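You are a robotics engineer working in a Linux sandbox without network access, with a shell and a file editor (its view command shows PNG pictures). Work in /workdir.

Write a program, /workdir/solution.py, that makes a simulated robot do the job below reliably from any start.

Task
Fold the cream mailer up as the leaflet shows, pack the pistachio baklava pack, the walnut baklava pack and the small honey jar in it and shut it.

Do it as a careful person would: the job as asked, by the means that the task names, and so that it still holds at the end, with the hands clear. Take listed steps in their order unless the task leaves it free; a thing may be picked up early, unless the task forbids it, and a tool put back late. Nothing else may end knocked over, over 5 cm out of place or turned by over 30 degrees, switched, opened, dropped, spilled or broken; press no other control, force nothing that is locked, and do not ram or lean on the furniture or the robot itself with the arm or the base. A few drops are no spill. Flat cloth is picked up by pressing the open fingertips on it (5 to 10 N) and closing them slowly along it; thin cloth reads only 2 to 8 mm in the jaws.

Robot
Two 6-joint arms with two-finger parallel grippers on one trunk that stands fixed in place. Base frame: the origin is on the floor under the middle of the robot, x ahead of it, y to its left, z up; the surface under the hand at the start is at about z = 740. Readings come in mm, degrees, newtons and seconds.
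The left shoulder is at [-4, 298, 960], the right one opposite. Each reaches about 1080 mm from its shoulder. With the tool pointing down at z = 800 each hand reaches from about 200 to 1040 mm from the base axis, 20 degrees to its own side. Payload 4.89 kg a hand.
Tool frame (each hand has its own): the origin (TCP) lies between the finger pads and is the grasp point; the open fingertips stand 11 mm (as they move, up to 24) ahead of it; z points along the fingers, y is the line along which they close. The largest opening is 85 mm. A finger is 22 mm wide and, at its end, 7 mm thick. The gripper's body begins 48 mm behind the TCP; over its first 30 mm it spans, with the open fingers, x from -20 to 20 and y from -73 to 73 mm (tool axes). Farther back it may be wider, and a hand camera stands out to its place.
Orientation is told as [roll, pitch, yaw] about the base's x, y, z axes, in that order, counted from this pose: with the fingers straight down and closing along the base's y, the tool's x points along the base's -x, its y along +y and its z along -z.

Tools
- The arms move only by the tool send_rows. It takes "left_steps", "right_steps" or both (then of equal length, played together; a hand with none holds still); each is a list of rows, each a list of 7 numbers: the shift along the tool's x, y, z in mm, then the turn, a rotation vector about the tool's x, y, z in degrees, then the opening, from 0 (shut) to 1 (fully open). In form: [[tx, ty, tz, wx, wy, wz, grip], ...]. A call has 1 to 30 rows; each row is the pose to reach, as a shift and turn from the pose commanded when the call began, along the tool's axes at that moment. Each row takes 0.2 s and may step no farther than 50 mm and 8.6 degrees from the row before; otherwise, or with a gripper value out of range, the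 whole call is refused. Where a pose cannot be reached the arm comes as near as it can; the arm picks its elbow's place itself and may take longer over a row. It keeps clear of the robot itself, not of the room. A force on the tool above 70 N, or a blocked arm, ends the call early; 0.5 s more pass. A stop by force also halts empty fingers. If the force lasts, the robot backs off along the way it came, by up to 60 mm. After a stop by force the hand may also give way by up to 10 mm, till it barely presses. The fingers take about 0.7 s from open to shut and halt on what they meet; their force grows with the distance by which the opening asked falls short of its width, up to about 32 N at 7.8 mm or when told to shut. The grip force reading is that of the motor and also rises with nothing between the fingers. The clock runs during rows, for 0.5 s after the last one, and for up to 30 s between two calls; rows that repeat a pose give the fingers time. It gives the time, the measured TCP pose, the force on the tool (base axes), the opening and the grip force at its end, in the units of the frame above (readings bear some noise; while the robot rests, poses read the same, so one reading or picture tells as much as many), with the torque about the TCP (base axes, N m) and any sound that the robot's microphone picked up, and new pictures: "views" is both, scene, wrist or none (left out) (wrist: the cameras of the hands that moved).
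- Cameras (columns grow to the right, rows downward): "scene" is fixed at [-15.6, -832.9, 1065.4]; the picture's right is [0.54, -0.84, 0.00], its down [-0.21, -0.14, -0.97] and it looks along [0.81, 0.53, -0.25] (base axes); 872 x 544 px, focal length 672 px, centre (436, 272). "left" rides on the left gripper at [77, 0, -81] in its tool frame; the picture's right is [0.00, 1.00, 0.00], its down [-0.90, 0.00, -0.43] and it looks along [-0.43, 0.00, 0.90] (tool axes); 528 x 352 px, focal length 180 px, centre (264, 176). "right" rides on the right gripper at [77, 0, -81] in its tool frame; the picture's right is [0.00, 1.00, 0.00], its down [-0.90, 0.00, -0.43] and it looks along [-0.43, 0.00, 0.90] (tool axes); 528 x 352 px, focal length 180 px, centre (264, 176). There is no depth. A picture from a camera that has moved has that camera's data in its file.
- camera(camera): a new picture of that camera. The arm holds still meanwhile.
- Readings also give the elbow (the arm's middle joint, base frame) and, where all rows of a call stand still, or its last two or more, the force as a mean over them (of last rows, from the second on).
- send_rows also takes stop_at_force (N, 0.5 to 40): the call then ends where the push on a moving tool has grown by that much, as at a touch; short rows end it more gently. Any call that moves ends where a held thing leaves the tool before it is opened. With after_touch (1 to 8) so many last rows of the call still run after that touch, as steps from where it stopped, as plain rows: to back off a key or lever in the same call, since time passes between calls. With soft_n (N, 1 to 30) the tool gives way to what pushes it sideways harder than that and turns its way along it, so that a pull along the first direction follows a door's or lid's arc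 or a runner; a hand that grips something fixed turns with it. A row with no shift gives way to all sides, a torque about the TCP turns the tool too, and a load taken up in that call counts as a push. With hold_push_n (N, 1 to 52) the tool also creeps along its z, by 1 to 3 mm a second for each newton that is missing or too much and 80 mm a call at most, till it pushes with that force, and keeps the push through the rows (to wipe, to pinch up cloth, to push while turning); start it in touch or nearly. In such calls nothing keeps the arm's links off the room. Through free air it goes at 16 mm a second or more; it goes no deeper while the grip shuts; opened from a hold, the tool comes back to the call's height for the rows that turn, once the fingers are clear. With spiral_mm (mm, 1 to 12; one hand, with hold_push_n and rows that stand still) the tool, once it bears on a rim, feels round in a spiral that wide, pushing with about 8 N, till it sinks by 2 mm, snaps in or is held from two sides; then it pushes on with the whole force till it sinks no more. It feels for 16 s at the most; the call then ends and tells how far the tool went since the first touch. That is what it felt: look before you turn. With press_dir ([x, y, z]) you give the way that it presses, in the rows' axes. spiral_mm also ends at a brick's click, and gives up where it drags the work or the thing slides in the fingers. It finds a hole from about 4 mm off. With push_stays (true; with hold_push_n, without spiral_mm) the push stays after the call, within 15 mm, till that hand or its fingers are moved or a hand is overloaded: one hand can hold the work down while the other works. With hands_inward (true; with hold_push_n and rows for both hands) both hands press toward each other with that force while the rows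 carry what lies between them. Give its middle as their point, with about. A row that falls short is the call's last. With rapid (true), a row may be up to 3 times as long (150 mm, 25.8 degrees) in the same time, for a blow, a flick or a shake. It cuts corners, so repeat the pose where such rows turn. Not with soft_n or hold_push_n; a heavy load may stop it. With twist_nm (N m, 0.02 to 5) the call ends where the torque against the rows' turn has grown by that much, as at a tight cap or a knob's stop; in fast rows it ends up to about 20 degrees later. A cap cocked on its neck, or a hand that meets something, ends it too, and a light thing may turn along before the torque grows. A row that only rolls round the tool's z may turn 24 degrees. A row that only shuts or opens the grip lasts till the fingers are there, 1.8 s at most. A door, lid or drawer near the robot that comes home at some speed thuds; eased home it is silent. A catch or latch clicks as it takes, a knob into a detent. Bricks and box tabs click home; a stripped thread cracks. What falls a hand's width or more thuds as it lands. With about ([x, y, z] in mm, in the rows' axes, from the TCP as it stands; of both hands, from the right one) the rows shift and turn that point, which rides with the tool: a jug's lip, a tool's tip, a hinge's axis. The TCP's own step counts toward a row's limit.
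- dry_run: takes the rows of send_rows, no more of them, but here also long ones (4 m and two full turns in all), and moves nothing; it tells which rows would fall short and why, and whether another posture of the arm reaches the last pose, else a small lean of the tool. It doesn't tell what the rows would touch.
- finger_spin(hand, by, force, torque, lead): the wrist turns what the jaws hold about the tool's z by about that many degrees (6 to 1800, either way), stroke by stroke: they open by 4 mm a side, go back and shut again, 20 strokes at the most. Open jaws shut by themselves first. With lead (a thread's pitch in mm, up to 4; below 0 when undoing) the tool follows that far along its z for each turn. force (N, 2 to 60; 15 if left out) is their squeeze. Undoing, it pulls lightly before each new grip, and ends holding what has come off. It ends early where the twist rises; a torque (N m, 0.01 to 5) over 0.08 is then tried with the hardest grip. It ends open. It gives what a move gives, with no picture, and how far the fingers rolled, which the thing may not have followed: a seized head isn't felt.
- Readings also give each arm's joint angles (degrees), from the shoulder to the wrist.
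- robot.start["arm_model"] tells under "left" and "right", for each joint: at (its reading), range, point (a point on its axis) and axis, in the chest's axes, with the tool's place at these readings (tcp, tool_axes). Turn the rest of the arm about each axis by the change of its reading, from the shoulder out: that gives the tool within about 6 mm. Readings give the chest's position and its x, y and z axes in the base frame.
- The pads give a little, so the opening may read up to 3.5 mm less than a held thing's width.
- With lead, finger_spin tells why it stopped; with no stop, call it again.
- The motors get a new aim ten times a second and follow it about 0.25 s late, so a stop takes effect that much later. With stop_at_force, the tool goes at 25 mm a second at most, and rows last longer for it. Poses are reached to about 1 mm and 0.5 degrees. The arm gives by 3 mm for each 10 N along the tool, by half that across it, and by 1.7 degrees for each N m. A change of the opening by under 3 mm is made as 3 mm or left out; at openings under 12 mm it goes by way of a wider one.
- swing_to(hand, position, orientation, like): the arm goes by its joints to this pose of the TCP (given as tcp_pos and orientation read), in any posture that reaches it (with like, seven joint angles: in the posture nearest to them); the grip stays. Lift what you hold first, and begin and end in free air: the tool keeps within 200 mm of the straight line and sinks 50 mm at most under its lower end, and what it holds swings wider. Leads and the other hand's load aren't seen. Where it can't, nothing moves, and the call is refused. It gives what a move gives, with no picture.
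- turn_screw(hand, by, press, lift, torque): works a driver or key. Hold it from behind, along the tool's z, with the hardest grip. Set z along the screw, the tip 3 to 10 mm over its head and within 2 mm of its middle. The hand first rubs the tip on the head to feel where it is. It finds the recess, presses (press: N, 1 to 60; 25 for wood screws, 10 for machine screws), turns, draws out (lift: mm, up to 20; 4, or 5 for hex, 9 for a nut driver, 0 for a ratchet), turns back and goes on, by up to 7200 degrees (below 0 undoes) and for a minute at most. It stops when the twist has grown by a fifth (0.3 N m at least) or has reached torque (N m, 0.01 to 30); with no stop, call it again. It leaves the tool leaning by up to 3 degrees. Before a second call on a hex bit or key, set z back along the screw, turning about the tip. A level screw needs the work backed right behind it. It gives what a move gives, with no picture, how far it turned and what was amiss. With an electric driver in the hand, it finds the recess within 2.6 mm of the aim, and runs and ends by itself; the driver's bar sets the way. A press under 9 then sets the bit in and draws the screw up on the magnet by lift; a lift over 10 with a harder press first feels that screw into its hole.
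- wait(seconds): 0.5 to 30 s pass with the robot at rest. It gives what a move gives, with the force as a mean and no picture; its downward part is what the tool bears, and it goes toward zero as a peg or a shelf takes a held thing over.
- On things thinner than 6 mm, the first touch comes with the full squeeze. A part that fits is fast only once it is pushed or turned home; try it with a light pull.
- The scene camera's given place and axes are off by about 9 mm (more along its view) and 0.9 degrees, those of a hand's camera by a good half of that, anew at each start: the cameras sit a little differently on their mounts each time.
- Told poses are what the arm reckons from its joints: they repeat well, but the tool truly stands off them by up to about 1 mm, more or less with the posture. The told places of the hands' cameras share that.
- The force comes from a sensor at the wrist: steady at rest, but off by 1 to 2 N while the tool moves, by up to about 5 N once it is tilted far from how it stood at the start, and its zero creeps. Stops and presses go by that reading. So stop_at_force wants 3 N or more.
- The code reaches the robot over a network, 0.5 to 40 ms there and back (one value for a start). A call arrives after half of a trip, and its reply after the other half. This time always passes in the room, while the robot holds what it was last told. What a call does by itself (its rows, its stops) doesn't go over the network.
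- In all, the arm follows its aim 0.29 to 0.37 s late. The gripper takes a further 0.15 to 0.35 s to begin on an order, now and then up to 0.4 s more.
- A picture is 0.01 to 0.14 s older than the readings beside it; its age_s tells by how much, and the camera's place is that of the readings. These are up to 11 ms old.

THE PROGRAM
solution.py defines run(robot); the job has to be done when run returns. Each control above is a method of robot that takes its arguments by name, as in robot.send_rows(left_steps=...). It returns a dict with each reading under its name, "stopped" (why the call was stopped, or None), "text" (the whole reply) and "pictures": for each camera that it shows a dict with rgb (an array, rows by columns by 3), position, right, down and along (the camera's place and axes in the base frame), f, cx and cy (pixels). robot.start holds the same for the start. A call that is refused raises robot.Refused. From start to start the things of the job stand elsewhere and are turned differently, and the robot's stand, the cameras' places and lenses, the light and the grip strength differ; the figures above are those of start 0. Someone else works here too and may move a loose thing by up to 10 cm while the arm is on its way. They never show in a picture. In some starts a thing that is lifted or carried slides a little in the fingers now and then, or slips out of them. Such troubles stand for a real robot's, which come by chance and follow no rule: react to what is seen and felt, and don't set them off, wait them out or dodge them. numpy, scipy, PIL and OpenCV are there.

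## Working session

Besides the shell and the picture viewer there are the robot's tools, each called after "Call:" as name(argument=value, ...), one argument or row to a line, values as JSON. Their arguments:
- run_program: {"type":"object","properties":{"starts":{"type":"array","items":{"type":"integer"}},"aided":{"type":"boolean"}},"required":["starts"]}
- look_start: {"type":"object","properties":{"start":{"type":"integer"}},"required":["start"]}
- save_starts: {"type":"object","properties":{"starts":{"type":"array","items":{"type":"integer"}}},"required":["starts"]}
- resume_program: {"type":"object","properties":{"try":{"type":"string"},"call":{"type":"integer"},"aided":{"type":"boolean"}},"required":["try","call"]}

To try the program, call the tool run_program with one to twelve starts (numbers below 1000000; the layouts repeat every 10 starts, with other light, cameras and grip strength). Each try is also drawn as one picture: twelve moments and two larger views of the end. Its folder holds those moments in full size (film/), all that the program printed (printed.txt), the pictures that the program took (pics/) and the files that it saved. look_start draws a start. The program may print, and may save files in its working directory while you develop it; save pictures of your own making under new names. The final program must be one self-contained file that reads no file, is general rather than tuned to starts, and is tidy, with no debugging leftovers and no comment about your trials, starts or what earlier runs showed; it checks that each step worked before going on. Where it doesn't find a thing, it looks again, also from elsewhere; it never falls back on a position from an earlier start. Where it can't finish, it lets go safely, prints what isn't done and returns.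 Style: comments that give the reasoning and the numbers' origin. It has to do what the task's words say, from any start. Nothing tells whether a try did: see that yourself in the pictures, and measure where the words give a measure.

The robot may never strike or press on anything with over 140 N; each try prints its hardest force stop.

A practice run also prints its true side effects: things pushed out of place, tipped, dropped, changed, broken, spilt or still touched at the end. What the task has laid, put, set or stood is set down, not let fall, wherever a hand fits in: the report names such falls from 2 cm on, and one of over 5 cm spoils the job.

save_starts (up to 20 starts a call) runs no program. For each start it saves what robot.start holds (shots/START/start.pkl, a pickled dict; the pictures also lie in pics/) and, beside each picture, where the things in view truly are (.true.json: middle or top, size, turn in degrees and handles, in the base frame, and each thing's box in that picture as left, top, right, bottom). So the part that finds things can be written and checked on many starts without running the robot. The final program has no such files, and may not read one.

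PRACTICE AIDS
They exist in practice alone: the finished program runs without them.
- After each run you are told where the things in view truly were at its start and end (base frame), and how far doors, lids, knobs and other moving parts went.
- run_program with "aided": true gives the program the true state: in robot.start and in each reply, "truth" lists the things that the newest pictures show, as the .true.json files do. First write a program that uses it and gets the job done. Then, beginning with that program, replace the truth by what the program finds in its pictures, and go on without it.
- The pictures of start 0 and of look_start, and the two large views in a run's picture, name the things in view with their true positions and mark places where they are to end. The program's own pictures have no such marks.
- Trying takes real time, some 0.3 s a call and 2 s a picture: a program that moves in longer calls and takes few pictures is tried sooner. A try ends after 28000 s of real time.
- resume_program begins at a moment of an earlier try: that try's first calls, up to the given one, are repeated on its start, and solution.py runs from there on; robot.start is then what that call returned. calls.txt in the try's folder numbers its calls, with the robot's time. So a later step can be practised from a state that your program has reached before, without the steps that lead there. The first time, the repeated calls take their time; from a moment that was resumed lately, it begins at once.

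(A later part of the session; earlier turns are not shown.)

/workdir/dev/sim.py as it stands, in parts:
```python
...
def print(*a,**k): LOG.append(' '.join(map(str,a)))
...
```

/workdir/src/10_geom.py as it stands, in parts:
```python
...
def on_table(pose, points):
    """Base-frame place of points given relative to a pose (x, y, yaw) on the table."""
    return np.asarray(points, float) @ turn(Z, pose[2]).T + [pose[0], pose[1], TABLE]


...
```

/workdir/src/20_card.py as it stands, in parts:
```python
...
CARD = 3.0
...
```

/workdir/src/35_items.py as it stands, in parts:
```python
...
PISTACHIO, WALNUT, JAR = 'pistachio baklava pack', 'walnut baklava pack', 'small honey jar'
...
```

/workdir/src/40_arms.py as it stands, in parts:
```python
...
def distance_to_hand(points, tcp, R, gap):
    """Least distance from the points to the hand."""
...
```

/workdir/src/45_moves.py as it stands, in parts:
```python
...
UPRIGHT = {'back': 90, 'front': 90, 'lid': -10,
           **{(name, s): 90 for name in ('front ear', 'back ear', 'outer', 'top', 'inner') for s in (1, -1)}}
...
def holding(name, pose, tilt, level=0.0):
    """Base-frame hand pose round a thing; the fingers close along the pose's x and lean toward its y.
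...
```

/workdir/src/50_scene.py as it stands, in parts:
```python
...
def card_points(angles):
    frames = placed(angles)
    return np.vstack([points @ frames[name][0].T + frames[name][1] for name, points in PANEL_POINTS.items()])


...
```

```bash
cd /workdir; cat src/55_carry.py src/70_run.py; sed -n 1,200p src/60_job.py
```

```text
# ---------------------------------------------------------------- carrying things

# Leaning adds reach. Beyond 35 degrees the hand meets the box's front wall, beyond 45 the table.
TILTS = (0, 10, 20, 28, 35, 45)
STAND_OFF = 100     # from here a thing shows whole between the open fingers


def best_way(there, back):
    """(margin, hand, hand pose at one place, at the other) for the hand and tilt that suit both best."""
    return max(((min(there[key][0], back[key][0]) - 0.3 * key[1], key[0], there[key][1], back[key][1])
                for key in there if key in back), key=first)


class Carrier(Scene):
    """Picking things up and setting them down."""

    carried = None      # the thing last picked up
    origin = None       # the hand pose at which that was

    def margin(self, hand, pose, obstacles):
        """How well a gripping pose suits the arm, in mm; the fingers' own room counts fivefold."""
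        tcp, R = pose
        margin = min(spare_reach(hand, tcp, R), spare_reach(hand, tcp + 90 * Z, R), 160 - abs(spin_of(hand, tcp, R)), 70)
        if margin > 0 and obstacles is not None:
            margin = min(margin, arm_room(hand, pose, obstacles), 5 * distance_to_hand(obstacles.data, *pose, 64))
        if margin > 0 and self.straying(hand, pose) > 15:
            margin *= 0.45
        return margin - 0.02 * abs(spin_of(hand, tcp, R))

    def ways(self, name, poses, tilts, level=0.0, obstacles=None):
        """(hand, tilt): (margin, hand pose), for the best of some poses."""
        return {(hand, tilt): max(((self.margin(hand, grip, obstacles), grip)
                                   for grip in (holding(name, pose, tilt, level) for pose in poses)), key=first)
                for hand in HANDS for tilt in tilts}

    def ways_on_table(self, name, pose, card=None):
        yaws = range(0, 360, 30) if name == JAR else (90, 270)      # a pack fits the jaws only across
        return self.ways(name, [pose + [0, 0, yaw] for yaw in yaws], TILTS, 0, cKDTree(self.standing(card, name)))

    def ways_in_box(self, name, box, side):
        """Packs go in lengthwise from front to back, leaning away from the lid; the jar is held across."""
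        x, yaws, tilts = (JAR_X, (90, 270), TILTS[:2]) if name == JAR else (PACK_PLACES[name][0], (0,), TILTS[:-1])
        spot = on_table(box, [side * x, 0, 0])[:2]
        return self.ways(name, [np.r_[spot, box[2] + yaw] for yaw in yaws], tilts, CARD)

    def bare(self, points):
        """Whether the survey's pictures show nothing but table at these points."""
        for view in sorted(self.surveyed, key=lambda view: norm(view.eye - points.mean(0))):
            if view.shows(view.project(points), 2).all():
                return looks_like_table(view, points, self.edge)
        return False

    def draw_aside(self, name, goal):
        """Slide a thing that cannot be gripped to where it can, with the fingertips on its top."""
        pose, height = self.things[name], THINGS[name][0][:, 2].max()
        obstacles = cKDTree(self.standing(without=name))
        shifts = [np.r_[turn(Z, a)[:2, 0] * d, 0] for d in (40, 75, 110, 150, 200) for a in range(0, 360, 30)]

        def free(shift):
            swept = np.vstack([thing_points(name, pose + u * shift) for u in (0.4, 0.7, 1)])
            return obstacles.query(swept)[0].min() > 10 and relative(self.edge, swept)[:, 1].min() > 10

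        margin, shift = max(((min(best_way(self.ways_on_table(name, pose + shift), goal)[0], 35) - 0.03 * norm(shift), shift)
                             for shift in shifts if free(shift)), key=first, default=(-1, None))
        top, options = on_table(pose, height * Z), []
        for hand in HANDS:
            for lean, spin in product((10, 25, 40, 55), (0, 90, -90)):
                R = with_spin(hand, top, leaning(top - SHOULDER[hand], lean), spin)
                tcp = fingertip_on(top, -Z, R)
                if margin > 0:
                    room = min(self.clearance(hand, (tcp + by, R), 0, obstacles) for by in (0 * Z, 40 * Z, shift))
                    share = 0.45 if self.straying(hand, (tcp, R)) > 15 else 1
                    options.append((min(room, 20) * share - 0.05 * lean, hand, tcp, R))
        room, hand, tcp, R = max(options, key=first, default=(-1, None, None, None))
        if room < 0:
            raise Trouble(f'the {name} is out of reach')
        print('  draw', name, hand, shift, margin, room)        # dev
        self.park(OTHER[hand])
        self.travel(hand, tcp + 35 * Z, R, 0)
        self.arms.move(hand, [(tcp + 2 * Z, R)], 15)
        self.arms.press(hand, 11)       # the reading of a leaning hand may be 5 N off
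        self.arms.move(hand, [(self.arms.aim[hand][0] + shift, R)], 8, 2,
                       hold_push_n=11, press_dir=(R.T @ -Z).tolist())
        self.arms.shift(hand, 40 * Z)
        self.things[name] = pose + shift
        self.find(name)

    def pick_up(self, name, goal):
        """Grip a thing and lift it; gives the hand, and its pose for setting the thing down."""
        for _ in range(8):
            margin, hand, grip, place = best_way(self.ways_on_table(name, self.things[name]), goal)
            print('  pick', name, hand, margin, grip[1][:, 2])      # dev
            if margin < -4:
                self.draw_aside(name, goal)
            elif self.lift(name, hand, *grip):
                return hand, place
        raise Trouble(f'the {name} cannot be picked up')

    def lift(self, name, hand, tcp, R):
        """One try at a grip; if it fails, the thing's pose is noted anew."""
        arms, before = self.arms, self.things[name]
        self.park(OTHER[hand])
        self.travel(hand, tcp - STAND_OFF * R[:, 2], R, 85)
        seen = find_thing(arms.view(hand), name, self.edge, before)
        if seen is None:
            self.find(name)
            return False
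        self.things[name] = pose = seen[0]
        change = np.r_[pose[:2] - before[:2], 0 if name == JAR else wrap(pose[2] - before[2], 180)]
        print('  seen', seen, change)       # dev
        if norm(change) > 10:       # moved meanwhile: the grip has to be chosen anew
            return False
        tcp, R = on_table(before + change, relative(before, tcp)), turn(Z, change[2]) @ R
        if not (arms.move(hand, [(tcp - 45 * R[:, 2], R, 64)], 25)['stopped']
                or arms.move(hand, [(tcp, R)], 5, stop_at_force=8)['stopped']):
            arms.move(hand, [(tcp, R, WIDTH[name] - 7)], rest=3)
            print('  gap', arms.gap(hand), arms.readings[hand + '_finger_force'])       # dev
            if abs(arms.gap(hand) - WIDTH[name]) < 4:
                arms.load[hand] = (thing_points(name, pose) - tcp) @ R
                arms.move(hand, [(tcp + 8 * Z, R), (tcp + 40 * Z, R)], 12, rest=2)
                if arms.grips(hand):
                    self.carried, self.origin = name, (tcp, R)
                    del self.things[name]
                    return True
        self.let_go(hand, 64)
        self.find(name)
        return False

    def let_go(self, hand, gap):
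        self.arms.load[hand] = None
        self.arms.move(hand, [(*self.arms.aim[hand], gap)], rest=2)
        self.arms.shift(hand, 75 * Z)

    def set_down(self, hand, name, tcp, R, over):
        """Carry a thing to `over` mm above its place and lower it till it stands; tells if it got there.

        Where it is let go, or lost on the way, is noted as its pose.
        """
        arms = self.arms
        self.travel(hand, tcp + over * Z, R, arms.opening[hand])
        self.held(hand, name, tcp, R)       # dev
        if arms.grips(hand):
            arms.move(hand, [(tcp + 12 * Z, R)], 5, stop_at_force=6)
        if arms.grips(hand) and arms.pose(hand)[0][2] < tcp[2] + 18:
            arms.move(hand, [(tcp - 4 * Z, R)], 3, stop_at_force=4)
        print('  down', arms.pose(hand)[0] - tcp, arms.force(hand))     # dev
        if arms.grips(hand) and arms.pose(hand)[0][2] > tcp[2] + 18:      # something is in the way
            arms.move(hand, [(tcp + over * Z, R)], 12)
            if norm(tcp - self.origin[0]) < 1:
                raise Trouble(f'the {name} finds no place to stand')
            self.set_down(hand, name, *self.origin, 40)
            return False
        held = arms.grips(hand)
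        self.things[name] = np.r_[arms.pose(hand)[0][:2], 0]
        self.let_go(hand, WIDTH[name] + 7)
        return held


def run(robot):
    job = Job(robot)
    steps = [('finding the mailer and the things', job.survey),
             ('choosing where to work', job.choose_places),
             ('making room', job.put_things_ready),
             ('folding the mailer up', job.fold_up),
             *((f'packing the {name}', partial(job.pack, name)) for name in THINGS),
             ('shutting the lid', job.shut)]
    try:
        while steps:
            steps[0][1]()
            steps.pop(0)
        print('Done: the mailer is folded, packed and shut.')
    except (Trouble, robot.Refused) as trouble:
        print(f'Not done: {", ".join(text for text, _ in steps)}; {trouble}.')
    for hand in sorted(HANDS, key=lambda hand: job.arms.load[hand] is None):
        try:
            job.clear_hand(hand)
        except (Trouble, robot.Refused) as trouble:
            print(f'The {hand} hand is not parked: {trouble}.')


# ---------------------------------------------------------------- the job

class Job(Carrier):
    """The leaflet's steps, the packing and the shutting."""

    def __init__(self, robot):
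        super().__init__(robot)
        self.side = 1           # the side from which the back wall is raised; the other hand faces the front
        self.holder = None      # the side whose hand is pinning the card down
        self.folding_place = self.packing_place = None
        self.swept = None       # points of the table that the work will pass over
        self.contents = {}      # name: pose in the box

    def work(self, side, poses, gap=0, stride=12.0, **options):
        """Lead a hand through right-hand poses in the box frame, mirrored to its `side`."""
        return self.arms.move(HAND_OF[side], [(*self.in_base(side, *p[:2]), p[2] if len(p) > 2 else gap)
                                              for p in poses], stride, **options)

    def approach(self, side, pose, offset, gap=0):
        """Travel to a stand-off `offset` (box frame) from a pose."""
        self.travel(HAND_OF[side], *self.in_base(side, pose[0] + offset, pose[1]), gap)

    def leave(self, side, offset):
        self.arms.shift(HAND_OF[side], turn(Z, self.box[2]) @ (np.array(offset) * [side, 1, 1]))

    def edge_y(self, x=0.0):
        """Where the table's edge passes under the box frame's line at x."""
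        a, b = relative(self.box, on_table(self.edge, [[0, 0, 0], [100, 0, 0]]))
        return a[1] + (x - a[0]) * (b[1] - a[1]) / (b[0] - a[0])

    # ------------------------------------------------------------ to the table's edge

    def choose_place(self, places, poses, start, angles):
        """The (place, side) that leaves the arms most reach and the things most room.

        `places` are (pose, cost), `poses` gives the hands' poses there for a side. Also gives the
        points low over the table that the card and the hands will sweep.
        """
        things = cKDTree(np.vstack([thing_points(*item) for item in self.things.items()])[:, :2])
        card, options = card_points(angles), []
        card = card[card[:, 2] < 50][::3]
        for (place, cost), side in product(places, poses):
            grips = [(HAND_OF[s], self.in_base(s, *pose[:2], place)) for s, pose in poses[side]]
            spare = min(spare_reach(hand, *pose) for hand, pose in grips)
            if spare > -20:
                hands = np.vstack([hand_points(*pose, 0) for _, pose in grips])
                swept = np.vstack([hands[hands[:, 2] < TABLE + 50]] + [on_table(p, card) for p in glide(start, place, 8)[1:]])[:, :2]
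                room = min(things.query(swept, distance_upper_bound=40)[0].min(), 40)
                options.append((min(spare, 30) + 0.15 * min(spare, 70) + 0.6 * min(room, 25) - cost, place, side, swept, spare, room))
        if not options:
            raise Trouble('the arms reach no place to work at')
        print('place', max(options, key=first)[1:3], max(options, key=first)[4:])      # dev
        return max(options, key=first)[1:4]

    def choose_places(self):
        """Where to fold (at the table's edge) and where to pack and shut (wholly on the table)."""
        def by_edge(x, y, yaw=0):
            return np.r_[on_table(self.edge, [x, y, 0])[:2], self.edge[2] + yaw]

        here = relative(self.edge, on_table(self.box, np.zeros(3)))[0]
        places = [(by_edge(here + x, -EDGE_Y), 0.01 * abs(x)) for x in range(-200, 201, 10)]
        poses = {side: folding_poses(side) for side in HAND_OF}
        self.folding_place, self.side, swept = self.choose_place(places, poses, self.box, {})
        here = relative(self.edge, on_table(self.folding_place, np.zeros(3)))[0]
        places = [(by_edge(here + x, 20 + abs(turn(Z, yaw)[1]) @ [OUTER_X, WALL_Y, 0], yaw), 0.03 * abs(x) + 0.1 * abs(yaw))
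                  for x in range(-60, 61, 20) for yaw in range(-50, 51, 5)]
        self.packing_place, _, more = self.choose_place(places, {self.side: packing_poses(self.side)}, self.folding_place, UPRIGHT)
        self.swept = cKDTree(np.vstack([swept, more]))

    def readiness(self, name, pose):
        """The least margin for leaving a thing at a pose until it is packed."""
        box = self.packing_place
        room = self.swept.query(thing_points(name, pose)[:, :2])[0].min()
        if room < 12:
            return -1
        return best_way(self.ways_on_table(name, pose, on_table(box, card_points(UPRIGHT))),
                        self.ways_in_box(name, box, self.side))[0]

    def ready_place(self, name):
        """A free spot beside the work, well within the reach of a hand that can also bring the thing there."""
        spots = [on_table(self.folding_place, [x, y, 0]) for x in range(-600, 601, 20) for y in range(20, 281, 20)]
        others = cKDTree(self.standing(without=name)[:, :2])
        radius = np.linalg.norm(THINGS[name][0][:, :2], axis=1).max()
        spots = [p for p in spots if self.swept.query(p[:2])[0] > radius + 25 and others.query(p[:2])[0] > radius + 35
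                 and relative(self.edge, p)[1] > radius + 20]

        def merit(spot):        # hands reach best between 450 and 750 mm from their shoulders
            off = min(abs(norm((spot - SHOULDER[hand])[:2]) - 600) for hand in HANDS)
            return -max(off, 150) - 0.3 * norm(spot[:2] - self.packing_place[:2])

        now = self.ways_on_table(name, self.things[name])
        hand = max(now, key=lambda key: now[key][0])[0]
        for spot in sorted(spots, key=merit, reverse=True):
            if self.bare(spot + np.vstack([np.c_[CIRCLE * r, 0 * CIRCLE[:, 0]] for r in np.arange(10, radius + 40, 12)])):
                pose = np.r_[spot[:2], np.degrees(np.arctan2(*(spot - SHOULDER[hand])[1::-1]))]
                goal = self.ways_on_table(name, pose)
                if max(way[0] for key, way in goal.items() if key[0] == hand) > 25 and self.readiness(name, pose) > 25:
                    return pose, goal
        raise Trouble(f'there is no place to put the {name} ready')

    def put_things_ready(self):
        """While the card still lies flat, move what is in its way or would be cut off by the upright lid."""
        for name in THINGS:
            for _ in range(4):
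                print('ready?', name, self.readiness(name, self.things[name]))      # dev
                if self.readiness(name, self.things[name]) > 12:
                    break
                pose, goal = self.ready_place(name)
                print('  to', pose, relative(self.folding_place, on_table(pose, 0 * Z)))     # dev
                hand, place = self.pick_up(name, goal)
                self.set_down(hand, name, *place, 40)
                self.find(name, [self.arms.view(hand)])

    def slide_blank(self, target):
        """Slide and turn the flat blank under both fingertips, watching it follow."""
        arms, hand = self.arms, self.near_hand(target)
        side = 1 if hand == 'right' else -1
        self.park(OTHER[hand])
        # On the narrow side panels the table resists a turn less than the fingers' span can
        # give. Both fingertips must bear, so the hand leans only about their line.
        R = axes_from(leaning(Y, 8), -Y)
        pose = fingertip_on(np.array([TOP_X + 3, 12, CARD + 1]), -Z, R, 85), R
        self.approach(side, pose, 30 * Z, 85)
        self.work(side, [pose], 85, 15)
        arms.press(hand, 12)
        for _ in range(7):
            change = apart(self.box, target)
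            if norm(change[:2]) < 1.5 and abs(change[2]) < 0.6:
                break
            tcp, R = arms.aim[hand]
            grasp = relative(self.box, tcp)
            ahead = change * [1.2, 1.2, 1]      # the card slips and lags by about a quarter
            # The card only turns along while it slides, so a short way is made longer by small loops.
            direct = norm(on_table(self.box + ahead, grasp) - tcp)
            loops = int(np.clip(np.ceil((8 * abs(change[2]) - direct) / 44), 0, 3))
            way = [(on_table(self.box + u * ahead, grasp + 7 * (Y - turn(Z, 360 * loops * u) @ Y)),
                    turn(Z, u * ahead[2]) @ R) for u in np.linspace(0, 1, max(8 * loops, 4) + 1)[1:]]
            arms.move(hand, way, 8, rest=2, hold_push_n=12, press_dir=(R.T @ -Z).tolist(), push_stays=True)
            view = arms.view(hand)
            if self.angles:
                self.box, _, _, agreed = fit_mailer(view, self.box + 0.75 * ahead, self.angles, self.spreads(), 9, [0])
            else:
                self.box, agreed = max((fit_blank(view, self.box + share * ahead) for share in (0.6, 0.75, 0.9)),
                                       key=last)
            print('  slide', ahead, 'left', apart(self.box, target), 'agreed %.2f' % agreed, arms.force(hand), np.array(arms.readings[hand + '_moment']) @ turn(Z, self.box[2]) * 10)     # dev
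            if agreed < 0.1:
                break
        arms.shift(hand, 40 * Z)
        if self.angles:
            self.see_box(side)
        else:
            self.see_blank(hand)

    def bring_to_edge(self, nearer=4, farther=4):
        """Flat card gives a finger no hold, so its front is slid out over the table's edge."""
        for _ in range(5):
            off = [self.edge_y(x) - EDGE_Y for x in (-150, 150)]
            print('edge', np.array(off))     # dev
            if -nearer < min(off) and max(off) < farther and norm((self.box - self.folding_place)[:2]) < 25:
                return
            self.slide_blank(self.folding_place)
        raise Trouble("the mailer is not at the table's edge")

    # ------------------------------------------------------------ steps 2 to 5: the walls

    def hold(self, side, pose, newtons):
        """Bear on the card with shut fingers; tells whether they got there without meeting anything."""
        self.approach(side, pose, -120 * pose[1][:, 2])
        self.work(side, [(pose[0] + Z, pose[1])], stride=5, stop_at_force=8)
        self.holder = side
        arrived = norm(self.arms.pose(HAND_OF[side])[0] - self.in_base(side, *pose)[0]) < 8
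        if arrived:
            self.arms.press(HAND_OF[side], newtons)
        return arrived

    def release(self):
        """Take the holding hand's load off straight up, so as not to drag the card, then back out."""
        if self.holder is not None:
            hand, self.holder = HAND_OF[self.holder], None
            tcp, R = self.arms.aim[hand]
            self.arms.fly(hand, [(tcp + k * Z, R) for k in (3, 6, 10)] + [(tcp + 20 * Z - 110 * R[:, 2], R)], 30)

    def pin_floor(self, side, pose=FLOOR_HOLD):
        """Have one hand press on the floor, as a crease takes ten times the mailer's weight."""
        for _ in range(4):
            hand = HAND_OF[side]
            if (self.holder == side and self.arms.force(hand)[2] > 20
                    and norm(self.arms.pose(hand)[0] - self.in_base(side, *pose)[0]) < 14):
                return
            self.release()
            self.hold(side, pose, 31)
            self.see_box(-side)
        raise Trouble('the mailer cannot be held down')

    def overbend(self, side, keys, name, start):
        """Push a wall over and let it come back; tells whether that went without a jolt.

        From 130 degrees on the ears bear on the side panels, which jolts the holding hand
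```

```bash
cd /workdir; sed -n 200,520p src/60_job.py
```

```text
        From 130 degrees on the ears bear on the side panels, which jolts the holding hand
        unless it goes slowly. A wall that has been up before, but fell short, goes farther.
        """
        jolts, peak = self.arms.jolts, OVERBEND[name] + 2 * (self.angles.get(name, 0) > 79)
        self.work(side, [pushing(keys, name, a) for a in np.r_[np.linspace(start, 121, 17), 124:peak:27j]])
        self.arms.wait(10)      # a crease held this long comes back 8 degrees less
        self.note('  peak')
        self.work(side, [pushing(keys, name, a) for a in np.linspace(peak - 7, 68, 12)])
        return self.arms.jolts == jolts

    def raise_back_wall(self):
        side, arms = self.side, self.arms
        self.bring_to_edge()
        edge, under = self.edge_y(), pushing(BACK_KEYS, 'back', 42)
        tilts = np.arange(0, max(38 - self.angles.get('back', 0), 1), 4)
        self.approach(side, under, [110, 10, 40])
        self.approach(-side, see_saw(edge, 0), [0, -10, 25], 85)
        self.work(-side, [see_saw(edge, tilt) for tilt in tilts], 85, 6, rest=1)
        self.work(side, [(under[0] + [70, 10, 5], under[1]), under], rest=1)
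        self.work(-side, [see_saw(edge, tilt - 6) for tilt in tilts[::-1]], 85, 6)
        arms.press(HAND_OF[-side], 28)
        self.holder = -side
        self.note('held')
        smooth = self.overbend(side, BACK_KEYS, 'back', 46)
        self.leave(side, [90, 30, 60])
        self.release()
        self.angles.update({'back': 85, 'lid': -8, 'tuck': 0, ('wing', side): 8, ('wing', -side): 0,
                            ('back ear', 1): -17, ('back ear', -1): -17})
        self.see_box(side, 'back')
        return smooth and self.angles['back'] > 81

    def raise_front_wall(self):
        side = self.side
        self.bring_to_edge(9, 9)
        self.pin_floor(side, FRONT_HOLD)
        under = pushing(FRONT_KEYS, 'front', -20)
        self.approach(-side, under, [0, -35, -5])
        self.work(-side, [under])
        smooth = self.overbend(-side, FRONT_KEYS, 'front', -10)
        self.leave(-side, [0, -50, 50])
        self.angles.update({'front': 87, ('front ear', 1): -27, ('front ear', -1): -27})
        self.see_box(-side, 'front')
        self.release()
        return smooth and self.angles['front'] > 83

    def fold_ear(self, side, name):
        """Sweep an ear round with a fingertip; from 165 degrees it comes back to about 92."""
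        self.pin_floor(-side)
        entry = round_ear(name, EAR_KEYS[name][0][0])
        self.approach(side, entry, -55 * entry[1][:, 2])
        self.work(side, [round_ear(name, a) for a in np.linspace(EAR_KEYS[name][0][0], 148, 19)])
        self.arms.wait(2)
        tcp, R = round_ear(name, 58)
        self.work(side, [round_ear(name, a) for a in np.linspace(138, 58, 7)] + [(tcp - 100 * R[:, 2], R)], stride=20)
        self.angles[name, side] = 91
        self.see_box(side, (name, side))
        return self.angles[name, side] > 75

    def right_wall(self, side, name):
        """A crease stays wherever it is left within some 15 degrees, so a push sets a wall upright."""
        way = [pushing(WALL_KEYS[name], name, a) for a in (58, 70, 80, 88, 95)]
        away = [90, 30, 60] if name == 'back' else [0, -15, 50]
        self.approach(side, way[0], away)
        self.work(side, way, rest=2)
        self.work(side, way[-2::-1])
        self.leave(side, away)
        self.angles[name] = 87

    def roll_side(self, side):
        """Raise a side wall, roll it over the ears and press it till both its tabs click."""
        self.pin_floor(-side)
        if side == self.side:       # the first side's top strip then keeps both walls upright
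            for name in WALL_KEYS:
                if self.angles[name] < 83.5:
                    self.right_wall(side, name)
            self.see_box(side)
            self.pin_floor(-side)
        clicks = self.arms.clicks
        self.approach(side, SIDE_LIFT[0], [-10, -35, 10], 85)
        if self.work(side, SIDE_LIFT + SIDE_OVER + SIDE_DOWN, stride=8, stop_at_force=25)['stopped']:
            raise Trouble('a side wall sticks as it is rolled over')
        self.note('rolled')
        self.work(side, SIDE_PINCH, stride=3, rest=4)
        self.note('pinched %.1f' % self.arms.gap(HAND_OF[side]))
        tcp, R, gap = jaws(75, 30, 8, 13, 20)
        self.work(side, [(tcp, R)], gap, rest=2)
        self.work(side, [(tcp - 85 * R[:, 2], R, gap), (STRIP_PRESS[0] + 10 * Z, STRIP_PRESS[1]), STRIP_PRESS], stride=20)
        self.arms.press(HAND_OF[side], 24, 11)
        self.leave(side, [0, 0, 40])
        chain = [(name, side) for name in ('outer', 'top', 'inner')]
        self.angles.update(dict.fromkeys(chain + [(name, side) for name in EAR_KEYS], 90))
        if self.arms.clicks >= clicks + 2:
            self.see_box(side)
            return True
        self.angles.update({chain[1]: 40, chain[2]: 62})        # how they spring back if the tabs missed
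        self.see_box(side, chain[0])
        outer = self.angles[chain[0]]
        if 20 < outer <= 82:        # the finger's path only suits a side that lies flat
            raise Trouble("a side wall's tabs do not catch")
        self.angles.update(dict.fromkeys(chain, 90 if outer > 82 else 0))
        return outer > 82

    def fold_up(self):
        side = self.side
        insist('the back wall does not stand', self.raise_back_wall)
        self.mark('back')       # dev
        insist('the front wall does not stand', self.raise_front_wall)
        self.mark('front')      # dev
        for s, name in product((-side, side), EAR_KEYS):
            insist(f'a {name} is not folded in', self.fold_ear, s, name)
        self.mark('ears')       # dev
        for s in (side, -side):
            insist('a side wall does not lock', self.roll_side, s)
        self.release()

    # ------------------------------------------------------------ packing

    def move_box(self):
        """Draw the box by a side wall from the table's edge to where it is packed."""
        hand = HAND_OF[self.side]
        self.park(OTHER[hand])
        self.approach(self.side, WALL_GRIP, 60 * Z, WALL_GRIP[2])
        if not self.work(self.side, [WALL_GRIP], stride=5, stop_at_force=8)['stopped']:
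            self.work(self.side, [(*WALL_GRIP[:2], 4)], rest=4)
            if self.arms.grips(hand):
                way = [self.in_base(self.side, *WALL_GRIP[:2], box) for box in glide(self.box, self.packing_place, 10)]
                self.arms.move(hand, way, 8, rest=2)
                self.box = self.packing_place
        self.let_go(hand, WALL_GRIP[2])
        self.see_box(self.side)
        return self.in_place()

    def in_place(self):
        return norm(apart(self.box, self.packing_place) * [1, 1, 3]) < 30

    def see_inside(self, name):
        """A thing's pose in the box frame, mirrored as the hand poses are, or None if it is not in the box."""
        expected = np.r_[on_table(self.box, [self.side * JAR_X, 0, 0])[:2], 0]
        for skip in range(2):
            view = self.see_box(self.side, eyes=HIGH_EYES[skip:])
            seen = find_thing(view, name, self.edge, expected, CARD)
            self.inside(name, view, seen)       # dev
            if seen is not None:
                x, y, _ = relative(self.box, on_table(seen[0], np.zeros(3)))
                if abs(x) < WING_X and abs(y) < WALL_Y:
                    return np.array([self.side * x, y, wrap(seen[0][2] - self.box[2] - 90, 180)])
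        return None

    def put_in(self, name):
        if not self.in_place():
            insist('the box is not where it can be packed', self.move_box)
        hand, place = self.pick_up(name, self.ways_in_box(name, self.box, self.side))
        self.set_down(hand, name, *place, 80)
        lost_at = self.things.pop(name)
        self.park(HAND_OF[-self.side])
        self.contents[name] = self.see_inside(name)
        if self.contents[name] is None:
            self.things[name] = lost_at
            self.find(name)
        return self.contents[name] is not None

    def nudge(self, name):
        """Push a pack aside along the floor; the light box may follow by a few mm."""
        side, (x, _, yaw), goal = self.side, self.contents[name], PACK_PLACES[name][1]
        entry = nudging(x + 7 + 11 * abs(np.tan(np.radians(yaw))))
        self.approach(side, entry, 65 * Z, entry[2])
        if not self.work(side, [entry], stride=5, stop_at_force=8)['stopped']:
            self.work(side, [nudging(goal)], stride=5, rest=2)
            self.work(side, [nudging(goal + 4)])
        self.leave(side, 70 * Z)
        seen = self.see_inside(name)
        if seen is not None:
            self.contents[name] = seen
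        return self.contents[name][0] < goal + 10

    def pack(self, name):
        insist(f'the {name} is not in the box', self.put_in, name)
        if name != JAR:
            insist(f'the {name} leaves no room for the rest', self.nudge, name)

    # ------------------------------------------------------------ steps 6 and 7: wings, tuck and lid

    def together(self, poses, gaps):
        """Lead both hands through mirrored poses, one row each."""
        gaps = np.broadcast_to(gaps, len(poses))
        self.arms.play({hand: [(*self.in_base(side, *pose), gap) for pose, gap in zip(poses, gaps)]
                        for side, hand in HAND_OF.items()})

    def fold_wings(self):
        """The least push slides the box, so the hands grip a wing each and bend them against each other."""
        path = [on_wing(*row) for row in finely(WING_PATH, 5)]
        tcp, R = astride_wing(5, self.angles['lid'])
        for side in HAND_OF:
            self.approach(side, (tcp, R), -45 * R[:, 2], 50)
        self.together([(tcp - back * R[:, 2], R) for back in (30, 15, 0, 0)], 50)
        self.together([(p, R) for p in np.linspace(tcp, path[0][0], 8)] + path[:1] * 3,
                      np.r_[np.linspace(46, 14, 8), 0, 0, 0])
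        self.note('gripped %.1f %.1f' % (self.arms.gap('left'), self.arms.gap('right')))
        if not all(CARD - 1.5 < self.arms.gap(hand) < CARD + 6 for hand in HANDS):
            self.together(path[:1] * 3 + [(path[0][0] - back * R[:, 2], R) for back in (20, 40, 60)], 50)
            self.see_box(self.side, 'lid', ('wing', 1), ('wing', -1))
            return False
        self.together(path[1:] + path[-1:], 0)
        self.note('wings')
        self.angles.update({'lid': 50, ('wing', 1): 88, ('wing', -1): 88})
        return True

    def leave_wing(self, side):
        tcp, R = on_wing(*WING_PATH[-1])
        self.work(side, [(tcp, R)], 32, rest=2)
        self.work(side, [(tcp - 50 * R[:, 2], R), (tcp - 75 * R[:, 2] + 65 * X, R)], 32, 15)

    def lower_lid(self):
        """The lid would spring open, so one hand keeps its wing till the other bears on the lid."""
        side = self.side
        self.leave_wing(-side)
        self.approach(-side, on_lid(48), [0, 12, 14])
        self.work(-side, [on_lid(48)], rest=1)
        self.leave_wing(side)
        self.work(-side, [on_lid(a) for a in range(52, 89, 4)], rest=1)
        self.angles['lid'] = 88
        if not self.hold(side, LID_HOLD, 7):
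            raise Trouble('the lid does not come down')
        self.leave(-side, 25 * Z)
        self.note('lowered')

    def bend_tuck(self):
        side = self.side
        self.approach(-side, TUCK_OVER_WALL[0], 10 * Z)
        self.work(-side, TUCK_OVER_WALL[:16], rest=3)
        self.note('bend')
        self.work(-side, TUCK_OVER_WALL[16:], rest=1)
        self.leave(-side, [0, -45, 10])
        self.leave(side, [0, 25, 35])
        self.holder = None
        self.angles.update({'lid': 69, 'tuck': 25})
        self.see_box(side, 'lid', 'tuck')

    def crease_tuck(self):
        side = self.side
        self.approach(side, BACK_STOP, [10, 25, 25])
        self.work(side, [BACK_STOP], rest=1)
        toggle = tuck_toggle(self.angles)
        self.approach(-side, toggle[0], [0, -10, 0])
        self.work(-side, toggle[:6], stride=5, rest=5)
        self.note('toggle')
        self.work(-side, toggle[6:], stride=7)
        self.angles.update({'lid': 44, 'tuck': 62})
        self.see_box(-side, 'lid', 'tuck')
        return self.angles['lid'] < 55 and self.angles['tuck'] > 48

    def tuck_in(self):
        """Steer the tuck in behind the front wall and press the lid home."""
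        side = self.side
        insist('the tuck is not bent in', self.crease_tuck)
        path = [on_tuck(*row, 25, 28) for row in finely(TUCK_PATH, 6)]
        self.approach(-side, path[0], [0, -5, 5])
        self.work(-side, path, stride=4, rest=1)
        self.note('tucked')
        tcp, R = path[-1]
        self.work(-side, [(tcp - y * Y, R) for y in (5, 10, 15, 25)] + [(tcp - 25 * Y + 50 * Z, R)])
        self.leave(side, [20, 30, 60])
        self.work(-side, [on_lid(58)], stride=20)
        self.work(-side, [on_lid(a) for a in np.linspace(61, 90, 12)], rest=1)
        self.arms.press(HAND_OF[-side], 10, 10)
        self.leave(-side, 60 * Z)
        self.angles.update({'lid': 90, 'tuck': 88})
        self.see_box(side, 'lid', 'tuck')
        return self.angles['lid'] > 84 and self.angles['tuck'] > 78

    def shut(self):
        if not self.in_place():
            insist('the box is not where it can be shut', self.move_box)
        insist('the wings cannot be gripped', self.fold_wings)
        self.lower_lid()
        self.bend_tuck()
        self.mark('bent')       # dev
        insist('the lid does not stay shut', self.tuck_in)

    def clear_hand(self, hand):
        """Put back what the hand carries, let go of the card, back out and park."""
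        arms = self.arms
        if arms.load[hand] is not None:
            self.set_down(hand, self.carried, *self.origin, 40)
        self.release()
        tcp, R = arms.aim[hand]
        if tcp[2] < TABLE + 200:
            arms.move(hand, [(tcp, R, max(arms.opening[hand], 26))], rest=2)
            arms.move(hand, [(tcp - 80 * R[:, 2], R)], 12, stop_at_force=15)
        self.park(hand)


def insist(failure, step, *arguments):
    """Try a step, which tells whether it worked, up to three times."""
    if not any(step(*arguments) for _ in range(3)):
        raise Trouble(failure)


def glide(start, end, count):
    """Poses on the table along a straight slide."""
    return start + np.outer(np.linspace(0, 1, count), apart(start, end))


def folding_poses(side):
    """(hand's side, pose) for the most stretched and lowest poses at the table's edge."""
    tcp, R = pushing(BACK_KEYS, 'back', 42)
    poses = [(side, (tcp + [x, x / 7, 0], R)) for x in (0, 35, 70)] + [(side, pushing(BACK_KEYS, 'back', 60))]
    poses += [(-side, see_saw(EDGE_Y, tilt)) for tilt in (0, 36)]
    tcp, R = round_ear('back ear', 58)
    return poses + [(s, pose) for s in (1, -1)
                    for pose in (FLOOR_HOLD, SIDE_LIFT[0], round_ear('back ear', -50), (tcp - 100 * R[:, 2], R))]


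def packing_poses(side):
    """The same for packing and shutting."""
    poses = [(side, pose) for pose in (WALL_GRIP, nudging(-52), BACK_STOP)]
    poses += [(-side, pose) for pose in (tuck_toggle({})[5], on_tuck(*TUCK_PATH[1], 25, 28), on_lid(48))]
    return poses + [(s, pose) for s in (1, -1) for pose in (astride_wing(5, -10), on_wing(*WING_PATH[-1]))]
```

```bash
cd /workdir; cat dev/sim.py; cat /tmp/d29.py; cat dev/mk.py; cat dev/extra.py dev/hooks.py; cat dev/ed.py
```

```text
"""offline check of the planning with a perfect robot: sim.py start... (rN = random layout)"""
exec(open('/workdir/dev/load.py').read())
import traceback,io
_print=print; LOG=[]
def print(*a,**k): LOG.append(' '.join(map(str,a)))
class Fake:
    Refused=ValueError
    def __init__(s,st):
        s.start={k:v for k,v in st.items()}; s.aim={h:p[:2] for h,p in hands_of(st).items()}; s.g={h:85. for h in HANDS}; s.min={}; s.tag=''; s.t=0
    def low(s,k,v):
        if v<s.min.get(k,(1e9,))[0]: s.min[k]=(round(float(v)),s.tag)
    def reply(s,**k):
        r={'stopped':None,'text':'','t':s.t,**k}
        for h in HANDS:
            p,R=s.aim[h]; r[h+'_tcp_pos']=p; r[h+'_orientation']=Rotation.from_matrix(R@TOOL_DOWN).as_euler('xyz',degrees=True); r[h+'_ft_force']=[0,0,30]; r[h+'_finger_force']=0
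            g=s.g[h]; r[h+'_finger_gap']=g+7 if g in (37,35,4) else max(g,3)
        return r
    def wait(s,seconds): return s.reply()
    def send_rows(s,**o):
        st=[f.name for f in traceback.extract_stack()]; s.tag='/'.join(n for n in st[:-1] if n not in ('<module>','one','insist','<genexpr>','move','play','fly','work','approach'))[-60:]
        for h in HANDS:
            rows=o.get(h+'_steps')
            if rows is None: continue
            assert 1<=len(rows)<=30
            p0,R0=s.aim[h]; g=OTHER[h]; other=cKDTree(arm_points(g,*s.aim[g])); oh=hand_points(*s.aim[g],s.g[g])
            for r in rows:
                p,R=p0+R0@r[:3],R0@Rotation.from_rotvec(r[3:6],degrees=True).as_matrix()
                assert norm(p-s.aim[h][0])<=50 and norm(turn_vector(s.aim[h][1].T@R))<=8.6,s.tag
                s.aim[h]=p,R; s.g[h]=round(r[6]*85,3); A=arm_points(h,p,R)
                s.low('reach',spare_reach(h,p,R)); s.low('spin',175-abs(spin_of(h,p,R))); s.low('stray',-s.job.straying(h,(p,R)))
                s.low('arm-arm',other.query(A)[0].min()-110); s.low('arm-hand',min(other.query(hand_points(p,R,s.g[h]))[0].min(),cKDTree(oh).query(A)[0].min())-55)
                s.t+=.2
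        return s.reply(heard='click, click')
class V: pass
def fit_blank(v,p): return p,1.0
def fit_mailer(v,p,a,*r): return Fit(p,a,1,.6)
def calibrate(v,p): return np.ones(6),p[0],.1
def find_table_edge(*a): return W['edge']
def find_thing(v,n,e,expected=None,level=0): return (W[n].copy(),.9)
Arms.view=lambda s,*a:V()
class Sim(Job):
    def spot_blank(s): return W['box']
    def note(s,*a): pass
    keep=mark=inside=held=note
    def bare(s,P):
        q=relative(s.edge,P); return q[:,1].max()<340 and q[:,1].min()>0 and all(np.linalg.norm(P[:,:2]-W[n][:2],axis=1).min()>50 for n in THINGS)
    def set_down(s,hand,name,tcp,R,over):
        r=super().set_down(hand,name,tcp,R,over); c=R[:,1]; W[name]=np.r_[(tcp+tip_ahead(44)*R[:,2])[:2],np.degrees(np.arctan2(c[1],c[0]))+90]; return r
    def find(s,name,views=()):
        if name in s.things and s.drawn: W[name]=s.things[name]
        return super().find(name,views)
    def free_way(s,hand,tcp,R,gap):
        try: return super().free_way(hand,tcp,R,gap)
        except Trouble:
            ob=s.obstacles(hand); start=s.arms.aim[hand]; end=(tcp,R)
            def ea(p,up,back): return p[0]+up*Z+back*unit((SHOULDER[hand]-p[0])*[1,1,0]),p[1]
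            _print('  from',start[0],start[1][:,2],'to',tcp,R[:,2],'spins',round(spin_of(hand,*start)),round(spin_of(hand,*end)),'other',s.arms.aim[OTHER[hand]][0],'box',s.box)
            for up,back in ((0,0),(50,0),(110,30),(190,70),(150,200),(280,130)):
                c=[ea(start,up,back),ea(end,up,back),end] if up else [end]; P=[p for a,b in zip([start]+c,c) for p in blend(hand,a,b,18)]
                M=np.array([[arm_room(hand,p,ob),distance_to_hand(ob.data,*p,gap),4*spare_reach(hand,*p),-s.straying(hand,p),s.clearance(hand,p,gap,ob)] for p in P])
                _print('   ',up,back,'arm/hand/reach/stray/all',M.min(0),(M.argmin(0)/len(P)),'ends',M[0,3],M[-1,3])
            raise
    drawn=False
    def draw_aside(s,*a): s.drawn=True; super().draw_aside(*a); s.drawn=False
    def nudge(s,name):
        W[name]=np.r_[on_table(s.box,[s.side*PACK_PLACES[name][1],0,0])[:2],s.box[2]+90]; return super().nudge(name)
def one(a):
    global W
    LOG.clear()
    rnd=a.startswith('r'); n=int(a.lstrip('r')); st,th=shot(n%20 if rnd else n); box=tp(th['cream mailer'])
    edge=np.array([589.5,-274.6,-135.]) if box[1]<0 else np.array([662,329,-90.])
    W={'box':box,'edge':edge,**{k:tp(th[k]) for k in THINGS}}
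    if rnd:
        rng=np.random.default_rng(n); U=rng.uniform
        def at(x,y,a): return np.r_[on_table(edge,[x,y,0])[:2],edge[2]+a]
        while True:
            W['box']=at(U(-100,90),U(80,175),U(-30,30)); taken=on_table(W['box'],card_points({}))
            if relative(edge,taken)[:,1].min()>-60: break
        for k in THINGS:
            while True:
                q=at(U(200,440)*(1 if k==JAR else -1),U(60,310),U(-180,180)); P=thing_points(k,q)
                if cKDTree(taken[:,:2]).query(P[:,:2])[0].min()>20 and relative(edge,P)[:,1].min()>15 and min(norm(q[:2]-SHOULDER[h][:2]) for h in HANDS)<1055: break
            W[k]=q; taken=np.vstack([taken,P])
        LOG.append(str({k:relative(edge,on_table(p,0*Z))[:2].round() for k,p in W.items()}))
    f=Fake(st); j=f.job=Sim(f); t=time.time(); res='ok'
    try:
        j.survey(); j.choose_places(); j.put_things_ready(); j.fold_up()
        for k in THINGS: j.pack(k)
        j.shut()
    except Trouble as e: res='TROUBLE %s at %s'%(e,'/'.join(x.name for x in traceback.extract_tb(e.__traceback__))[-80:]); pickle.dump((j.box,j.angles,j.things,j.edge,j.arms.aim,j.arms.load,j.arms.opening,j.home,W),open(f'/tmp/sim{a}.pkl','wb'))
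    open(f'/tmp/sim{a}.log','w').write('\n'.join(LOG))
    _print(a,res,'cpu %.0f'%(time.time()-t),'draws',sum('draw' in l for l in LOG),{k:v if v[0]<{'stray':-400,'reach':5,'spin':8}.get(k,15) else v[0] for k,v in f.min.items()},flush=True)
for a in sys.argv[1:]: one(a)
import sys; sys.argv=['x']
exec(open('/workdir/dev/sim.py').read())
L=[l.split('|') for l in open('/workdir/runs/057_start29/marks.txt') if 'fold_up' in l][-1]; S=eval(L[2].replace('np.float64',''))
st,th=shot(29); f=Fake(st); j=f.job=Sim(f)
j.box=np.array(S['box']); j.angles=S['angles']; j.edge=np.array(S['edge']); j.side=S['side']; j.things={n:np.array(p) for n,p in S['things'].items()}; j.folding_place,j.packing_place=map(np.array,S['places'])
W={'box':j.box,'edge':j.edge,**j.things}
K=pickle.load(open('/workdir/runs/057_start29/keep.pkl','rb')); j.box=[k for k in K if 'fit' in k][-1]['fit'][0]
try: j.pack(PISTACHIO)
except Trouble as e: _print(e)
_print('\n'.join(LOG))
"""mk.py [run:mark] step... -> solution.py (dev build); prints the call to resume from"""
import sys,glob,re
a=sys.argv[1:]; S='None'
if re.match(r'\d+_start\d+:',a[0]):
    run,tag=a.pop(0).split(':',1); L=[l.split('|') for l in open(f'/workdir/runs/{run}/marks.txt') if tag in l.split('|')[0]][-1]; S=L[2].strip()
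    c=[l.split() for l in open(f'/workdir/runs/{run}/calls.txt') if 'wait' in l]; print('resume',run,'call',min(c,key=lambda w:abs(float(w[1])-float(L[1])))[0])
src=''.join(open(f).read() for f in sorted(glob.glob('/workdir/src/*.py')))
out=src+open('/workdir/dev/hooks.py').read()+open('/workdir/dev/extra.py').read()+'\nRESUME = %s\nSTEPS = %r\n'%(S.replace('np.float64',''),[s if '(' in s else 'j.%s()'%s for s in a])
compile(out,'solution.py','exec'); open('/workdir/solution.py','w').write(out)
def keep(self, hand, v, fit, doubted):
    tb = true_box() if TRUTH else None
    KEEP.append(dict(camera=hand, picture=v.picture, hands={h: (*self.arms.pose(h), self.arms.gap(h)) for h in HANDS}, fix=self.arms.fix[hand], box=self.box.copy(), angles=dict(self.angles), tbox=tb, tang=true_angles(False), seen=list(true_angles()), edge=self.edge, things={n: TRUTH.get(n) for n in THINGS}, doubted=doubted, spreads=self.spreads(doubted), fit=tuple(fit)))
    def off(a, b): d = a - b; d[2] = wrap(d[2]); d[:2] = d[:2] @ turn(Z, b[2])[:2, :2]; return d
    T = true_angles()
    print('see', len(KEEP) - 1, hand[0], 'm %.2f' % fit.match, 'moved', off(fit.pose, self.box).round(), *(['err', off(fit.pose, tb).round(), ' '.join('%s%+.0f' % (short(n), fit.angles[n] - T[n]) for n in self.spreads(doubted) if n in T and abs(fit.angles[n] - T[n]) > 5), '|', changed()] if TRUTH else [' '.join('%s=%.0f' % (short(n), fit.angles[n]) for n in self.spreads(doubted) if abs(fit.angles[n] - self.angles[n]) > 3)]))
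Job.keep = keep
Job.mark = mark
def grab(self, hand, v, **more):
    KEEP.append(dict(camera=hand, picture=v.picture, hands={h: (*self.arms.pose(h), self.arms.gap(h)) for h in HANDS}, fix=self.arms.fix[hand], box=self.box.copy(), edge=self.edge, side=self.side, angles=dict(self.angles), tbox=true_box() if TRUTH else None, things={n: TRUTH.get(n) for n in THINGS}, **more))
def held(self, hand, name, tcp, R):
    if not self.arms.grips(hand): return print('  lost', name)
    v = self.arms.view(hand); load = self.arms.load[hand]; grab(self, hand, v, held=name, load=load)
    if name in SEEN:
        p, Q = self.arms.pose(hand); mid = (load.min(0) + load.max(0)) / 2; t = TRUTH[name]
        print('  held', len(KEEP) - 1, 'off (tool)', (np.array(t['centre']) - p) @ Q - mid, 'tilt', t.get('tilt'))
Job.held = held
def inside(self, name, v, seen):
    grab(self, HAND_OF[self.side], v, inside=name)
    t = TRUTH.get(name)
    print('  inside', len(KEEP) - 1, name[:4], None if seen is None else ('%.2f' % seen[1], relative(self.box, on_table(seen[0], 0 * Z))[:2]), 'true', relative(true_box(), t['centre']) if t else '')
Job.inside = inside
def slow_roll(j, side, box=None, every=3):
    if box: j.box = np.array(box)
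    h = HAND_OF[side]; a = j.arms; a.opening[h] = 85
    rows = a.steps(h, [(*j.in_base(side, *p[:2]), p[2]) for p in SIDE_LIFT + SIDE_OVER + SIDE_DOWN + SIDE_PINCH], 8)
    for i in [24] + list(range(24 + every, len(rows) + every, every)):
        part = rows[:i] if i == 24 else rows[i - every:i]
        a.play({h: part}); a.view(h); p, R, g = part[-1]
        j.note('row %d tip %s want %.0f gap %.1f' % (i, relative(j.box, p + tip_ahead(g) * R[:, 2]) - [side * g / 2, 0, 0], g, a.gap(h)), h)


# ======== dev hooks
import pickle
np.set_printoptions(precision=1, suppress=True, linewidth=200)
_print = print
def print(*a, **k):
    with open('log.txt', 'a') as f: _print(*a, **k, file=f)
    if str(a[0]).startswith(('TROUBLE', 'Traceback', 'Not done', 'Done')): _print(*a, **k)
TRUTH = {}; SEEN = set(); KEEP = []
_take = Arms.take
def take(self, reply):
    if reply.get('truth'):
        SEEN.clear()
        for t in reply['truth']: TRUTH[t['name']] = t; SEEN.add(t['name'])
    extra = [l for l in reply.get('text', '').split('\n') if l and not l.startswith(('left', 'right', 't:', 'chest', 'stops so', 'age', 'pict', 'taken'))]
    if extra and 'push' not in ' '.join(extra)[:60]: print('   !', ' / '.join(extra)[:230])
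    return _take(self, reply)
Arms.take = take
def key_of(n):
    w = n[13:].split(); s = {'left': -1, 'right': 1}.get(w[0])
    if s: return {'front ear': 'front ear', 'back ear': 'back ear', 'outer wall': 'outer', 'wall top': 'top', 'inner wall': 'inner', 'lid wing': 'wing'}[' '.join(w[1:])], s
    return w[0]
def short(k): return k if isinstance(k, str) else ''.join(w[0] for w in k[0].split()) + 'LR'[k[1] > 0]
def true_angles(seen=True): return {key_of(n): t['now'] for n, t in TRUTH.items() if 'now' in t and (n in SEEN or not seen)}
def true_box():
    m = TRUTH['cream mailer']; return np.array([*m['centre'][:2], m['yaw']], float)
LAST = {}
def changed():
    c = {k: a for k, a in true_angles().items() if abs(a - LAST.get(k, 0)) > 0.9}; LAST.update(c)
    return ' '.join('%s=%.0f' % (short(k), a) for k, a in c.items())
def note(self, tag, cam='scene'):
    cam = cam if TRUTH else None
    F = {h: (self.arms.force(h) @ turn(Z, self.box[2])).round(1).tolist() for h in HANDS}
    if cam: self.arms.view(cam)
    if not TRUTH: return print(tag, F)
    d = true_box() - self.box; d[2] = wrap(d[2]); d[:2] = d[:2] @ turn(Z, self.box[2])[:2, :2]
    print(tag, 'L', *F['left'], 'R', *F['right'], '|', d.round() + 0 if 'cream mailer' in SEEN else '?', TRUTH['cream mailer'].get('tilt') or '', changed())
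Job.note = note
def state(job): return repr({'box': job.box.round(2).tolist(), 'angles': job.angles, 'edge': job.edge.round(2).tolist(), 'side': job.side, 'home': {h: [v.round(3).tolist() for v in p] for h, p in job.home.items()}, 'things': {n: p.round(1).tolist() for n, p in job.things.items()}, 'fix': {h: f.round(2).tolist() for h, f in job.arms.fix.items()}, 'places': [(job.box if p is None else p).round(2).tolist() for p in (job.folding_place, job.packing_place)], 'holder': job.holder, 'contents': {n: p.round(1).tolist() for n, p in job.contents.items() if p is not None}, 'opening': {h: float(g) for h, g in job.arms.opening.items()}})
def mark(job, tag):
    print('==', tag, job.arms.readings['t'])
    job.arms.take(job.arms.robot.wait(seconds=.5)); open('marks.txt', 'a').write('%s|%.1f|%s\n' % (tag, job.arms.readings['t'], state(job)))
def restore(job, S):
    job.box = np.array(S['box']); job.angles = S['angles']; job.edge = np.array(S['edge']); job.side = S['side']
    if 'home' in S: job.home = {h: tuple(map(np.array, p)) for h, p in S['home'].items()}
    job.things = {n: np.array(p) for n, p in S['things'].items()}; job.arms.fix = {h: np.array(f) for h, f in S['fix'].items()}; job.arms.opening = S['opening']
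    job.holder = S.get('holder'); job.contents = {n: np.array(p) for n, p in S.get('contents', {}).items()}
    if 'places' in S: job.folding_place, job.packing_place = map(np.array, S['places'])
def run(robot):
    job = Job(robot)
    if RESUME: restore(job, RESUME)
    for step in STEPS:
        try: exec(step, globals(), {'j': job})
        except Trouble as e: print('TROUBLE', step, e); break
        except Exception: import traceback; print(traceback.format_exc()); break
        mark(job, step)
    for hand in HANDS if 'shut' in STEPS[-1] else ():
        try: job.clear_hand(hand)
        except Exception: import traceback; print(traceback.format_exc())
    if KEEP: pickle.dump(KEEP, open('keep.pkl', 'wb'))
def edit(p, *pairs):
    s=open(p).read()
    for a,b in pairs:
        if isinstance(a,tuple):
            i=s.index(a[0]); j=s.index(a[1],i) if a[1] else len(s); s=s[:i]+b+s[j:]
        else:
            assert s.count(a)==1,(p,a,s.count(a)); s=s.replace(a,b)
    open(p,'w').write(s)
```

```bash
cd /workdir; cat > /tmp/j1.py <<'E'
exec(open('/workdir/dev/load.py').read())
for y in (0,-6,-10,-14):
  for tilt in (0,10):
    row=[]
    for lid in (-12,-6,0):
        P=on_table(np.zeros(3),card_points({**UPRIGHT,'lid':lid}))
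        tcp,R=holding(JAR,np.array([44,y,90.]),tilt,CARD)
        row.append([round(min(distance_to_hand(P,tcp+u*Z,R,g) for g in (42,49)),1) for u in (0,20,40,80)])
    print(y,tilt,row)
E
python3 /tmp/j1.py; grep -h "lid=" runs/05[78]*/log.txt | grep -o "lid=-\?[0-9]*" | sort | uniq -c | sort -k2 | head -30; grep -n "JAR\|jar\|hone" runs/058_start29/log.txt | head -30
```

```text
0 0 [[np.float64(1.0), np.float64(5.2), np.float64(9.4), np.float64(17.7)], [np.float64(0.0), np.float64(0.0), np.float64(0.0), np.float64(2.6)], [np.float64(0.0), np.float64(0.0), np.float64(0.0), np.float64(0.0)]]
0 10 [[np.float64(0.8), np.float64(4.6), np.float64(8.7), np.float64(17.1)], [np.float64(0.0), np.float64(0.0), np.float64(0.0), np.float64(2.7)], [np.float64(0.0), np.float64(0.0), np.float64(0.0), np.float64(0.0)]]
-6 0 [[np.float64(4.9), np.float64(11.2), np.float64(14.1), np.float64(23.6)], [np.float64(1.2), np.float64(2.6), np.float64(4.6), np.float64(8.6)], [np.float64(0.0), np.float64(0.0), np.float64(0.0), np.float64(0.0)]]
-6 10 [[np.float64(2.2), np.float64(10.3), np.float64(13.5), np.float64(22.9)], [np.float64(0.8), np.float64(2.6), np.float64(4.6), np.float64(8.6)], [np.float64(0.0), np.float64(0.0), np.float64(0.0), np.float64(0.0)]]
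-10 0 [[np.float64(3.5), np.float64(8.5), np.float64(10.8), np.float64(27.6)], [np.float64(3.5), np.float64(6.5), np.float64(8.5), np.float64(12.6)], [np.float64(0.0), np.float64(0.0), np.float64(0.0), np.float64(0.0)]]
-10 10 [[np.float64(0.8), np.float64(8.5), np.float64(10.0), np.float64(26.7)], [np.float64(0.8), np.float64(6.3), np.float64(8.3), np.float64(12.6)], [np.float64(0.0), np.float64(0.0), np.float64(0.0), np.float64(0.0)]]
-14 0 [[np.float64(2.1), np.float64(4.5), np.float64(8.0), np.float64(31.4)], [np.float64(2.1), np.float64(4.5), np.float64(8.0), np.float64(16.6)], [np.float64(2.1), np.float64(2.2), np.float64(2.2), np.float64(1.7)]]
-14 10 [[np.float64(0.0), np.float64(4.5), np.float64(6.9), np.float64(30.6)], [np.float64(0.0), np.float64(4.5), np.float64(6.9), np.float64(16.6)], [np.float64(0.0), np.float64(2.4), np.float64(2.4), np.float64(1.6)]]
      1 lid=-0
      1 lid=-1
      3 lid=-10
      2 lid=-11
      1 lid=-12
      1 lid=-14
      1 lid=-18
      1 lid=-19
      3 lid=-20
      1 lid=-21
      1 lid=-22
      1 lid=-25
      1 lid=-26
      1 lid=-27
      1 lid=-6
      3 lid=-7
      5 lid=-8
      3 lid=-9
      7 lid=10
      2 lid=11
      6 lid=45
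      5 lid=46
      1 lid=47
      1 lid=49
      6 lid=5
      8 lid=50
      5 lid=6
      1 lid=64
      1 lid=66
     10 lid=69
7:ready? small honey jar 61.883485621270864
69:  pick small honey jar left 41.30464872514417 [ 0.2 -0.  -1. ]
82:  pick small honey jar left 59.21475361300103 [ 0.2 -0.  -1. ]
96:  pick small honey jar left 46.60705091530621 [ 0.2 -0.  -1. ]
109:TROUBLE j.pack(JAR) the small honey jar is not in the box
```

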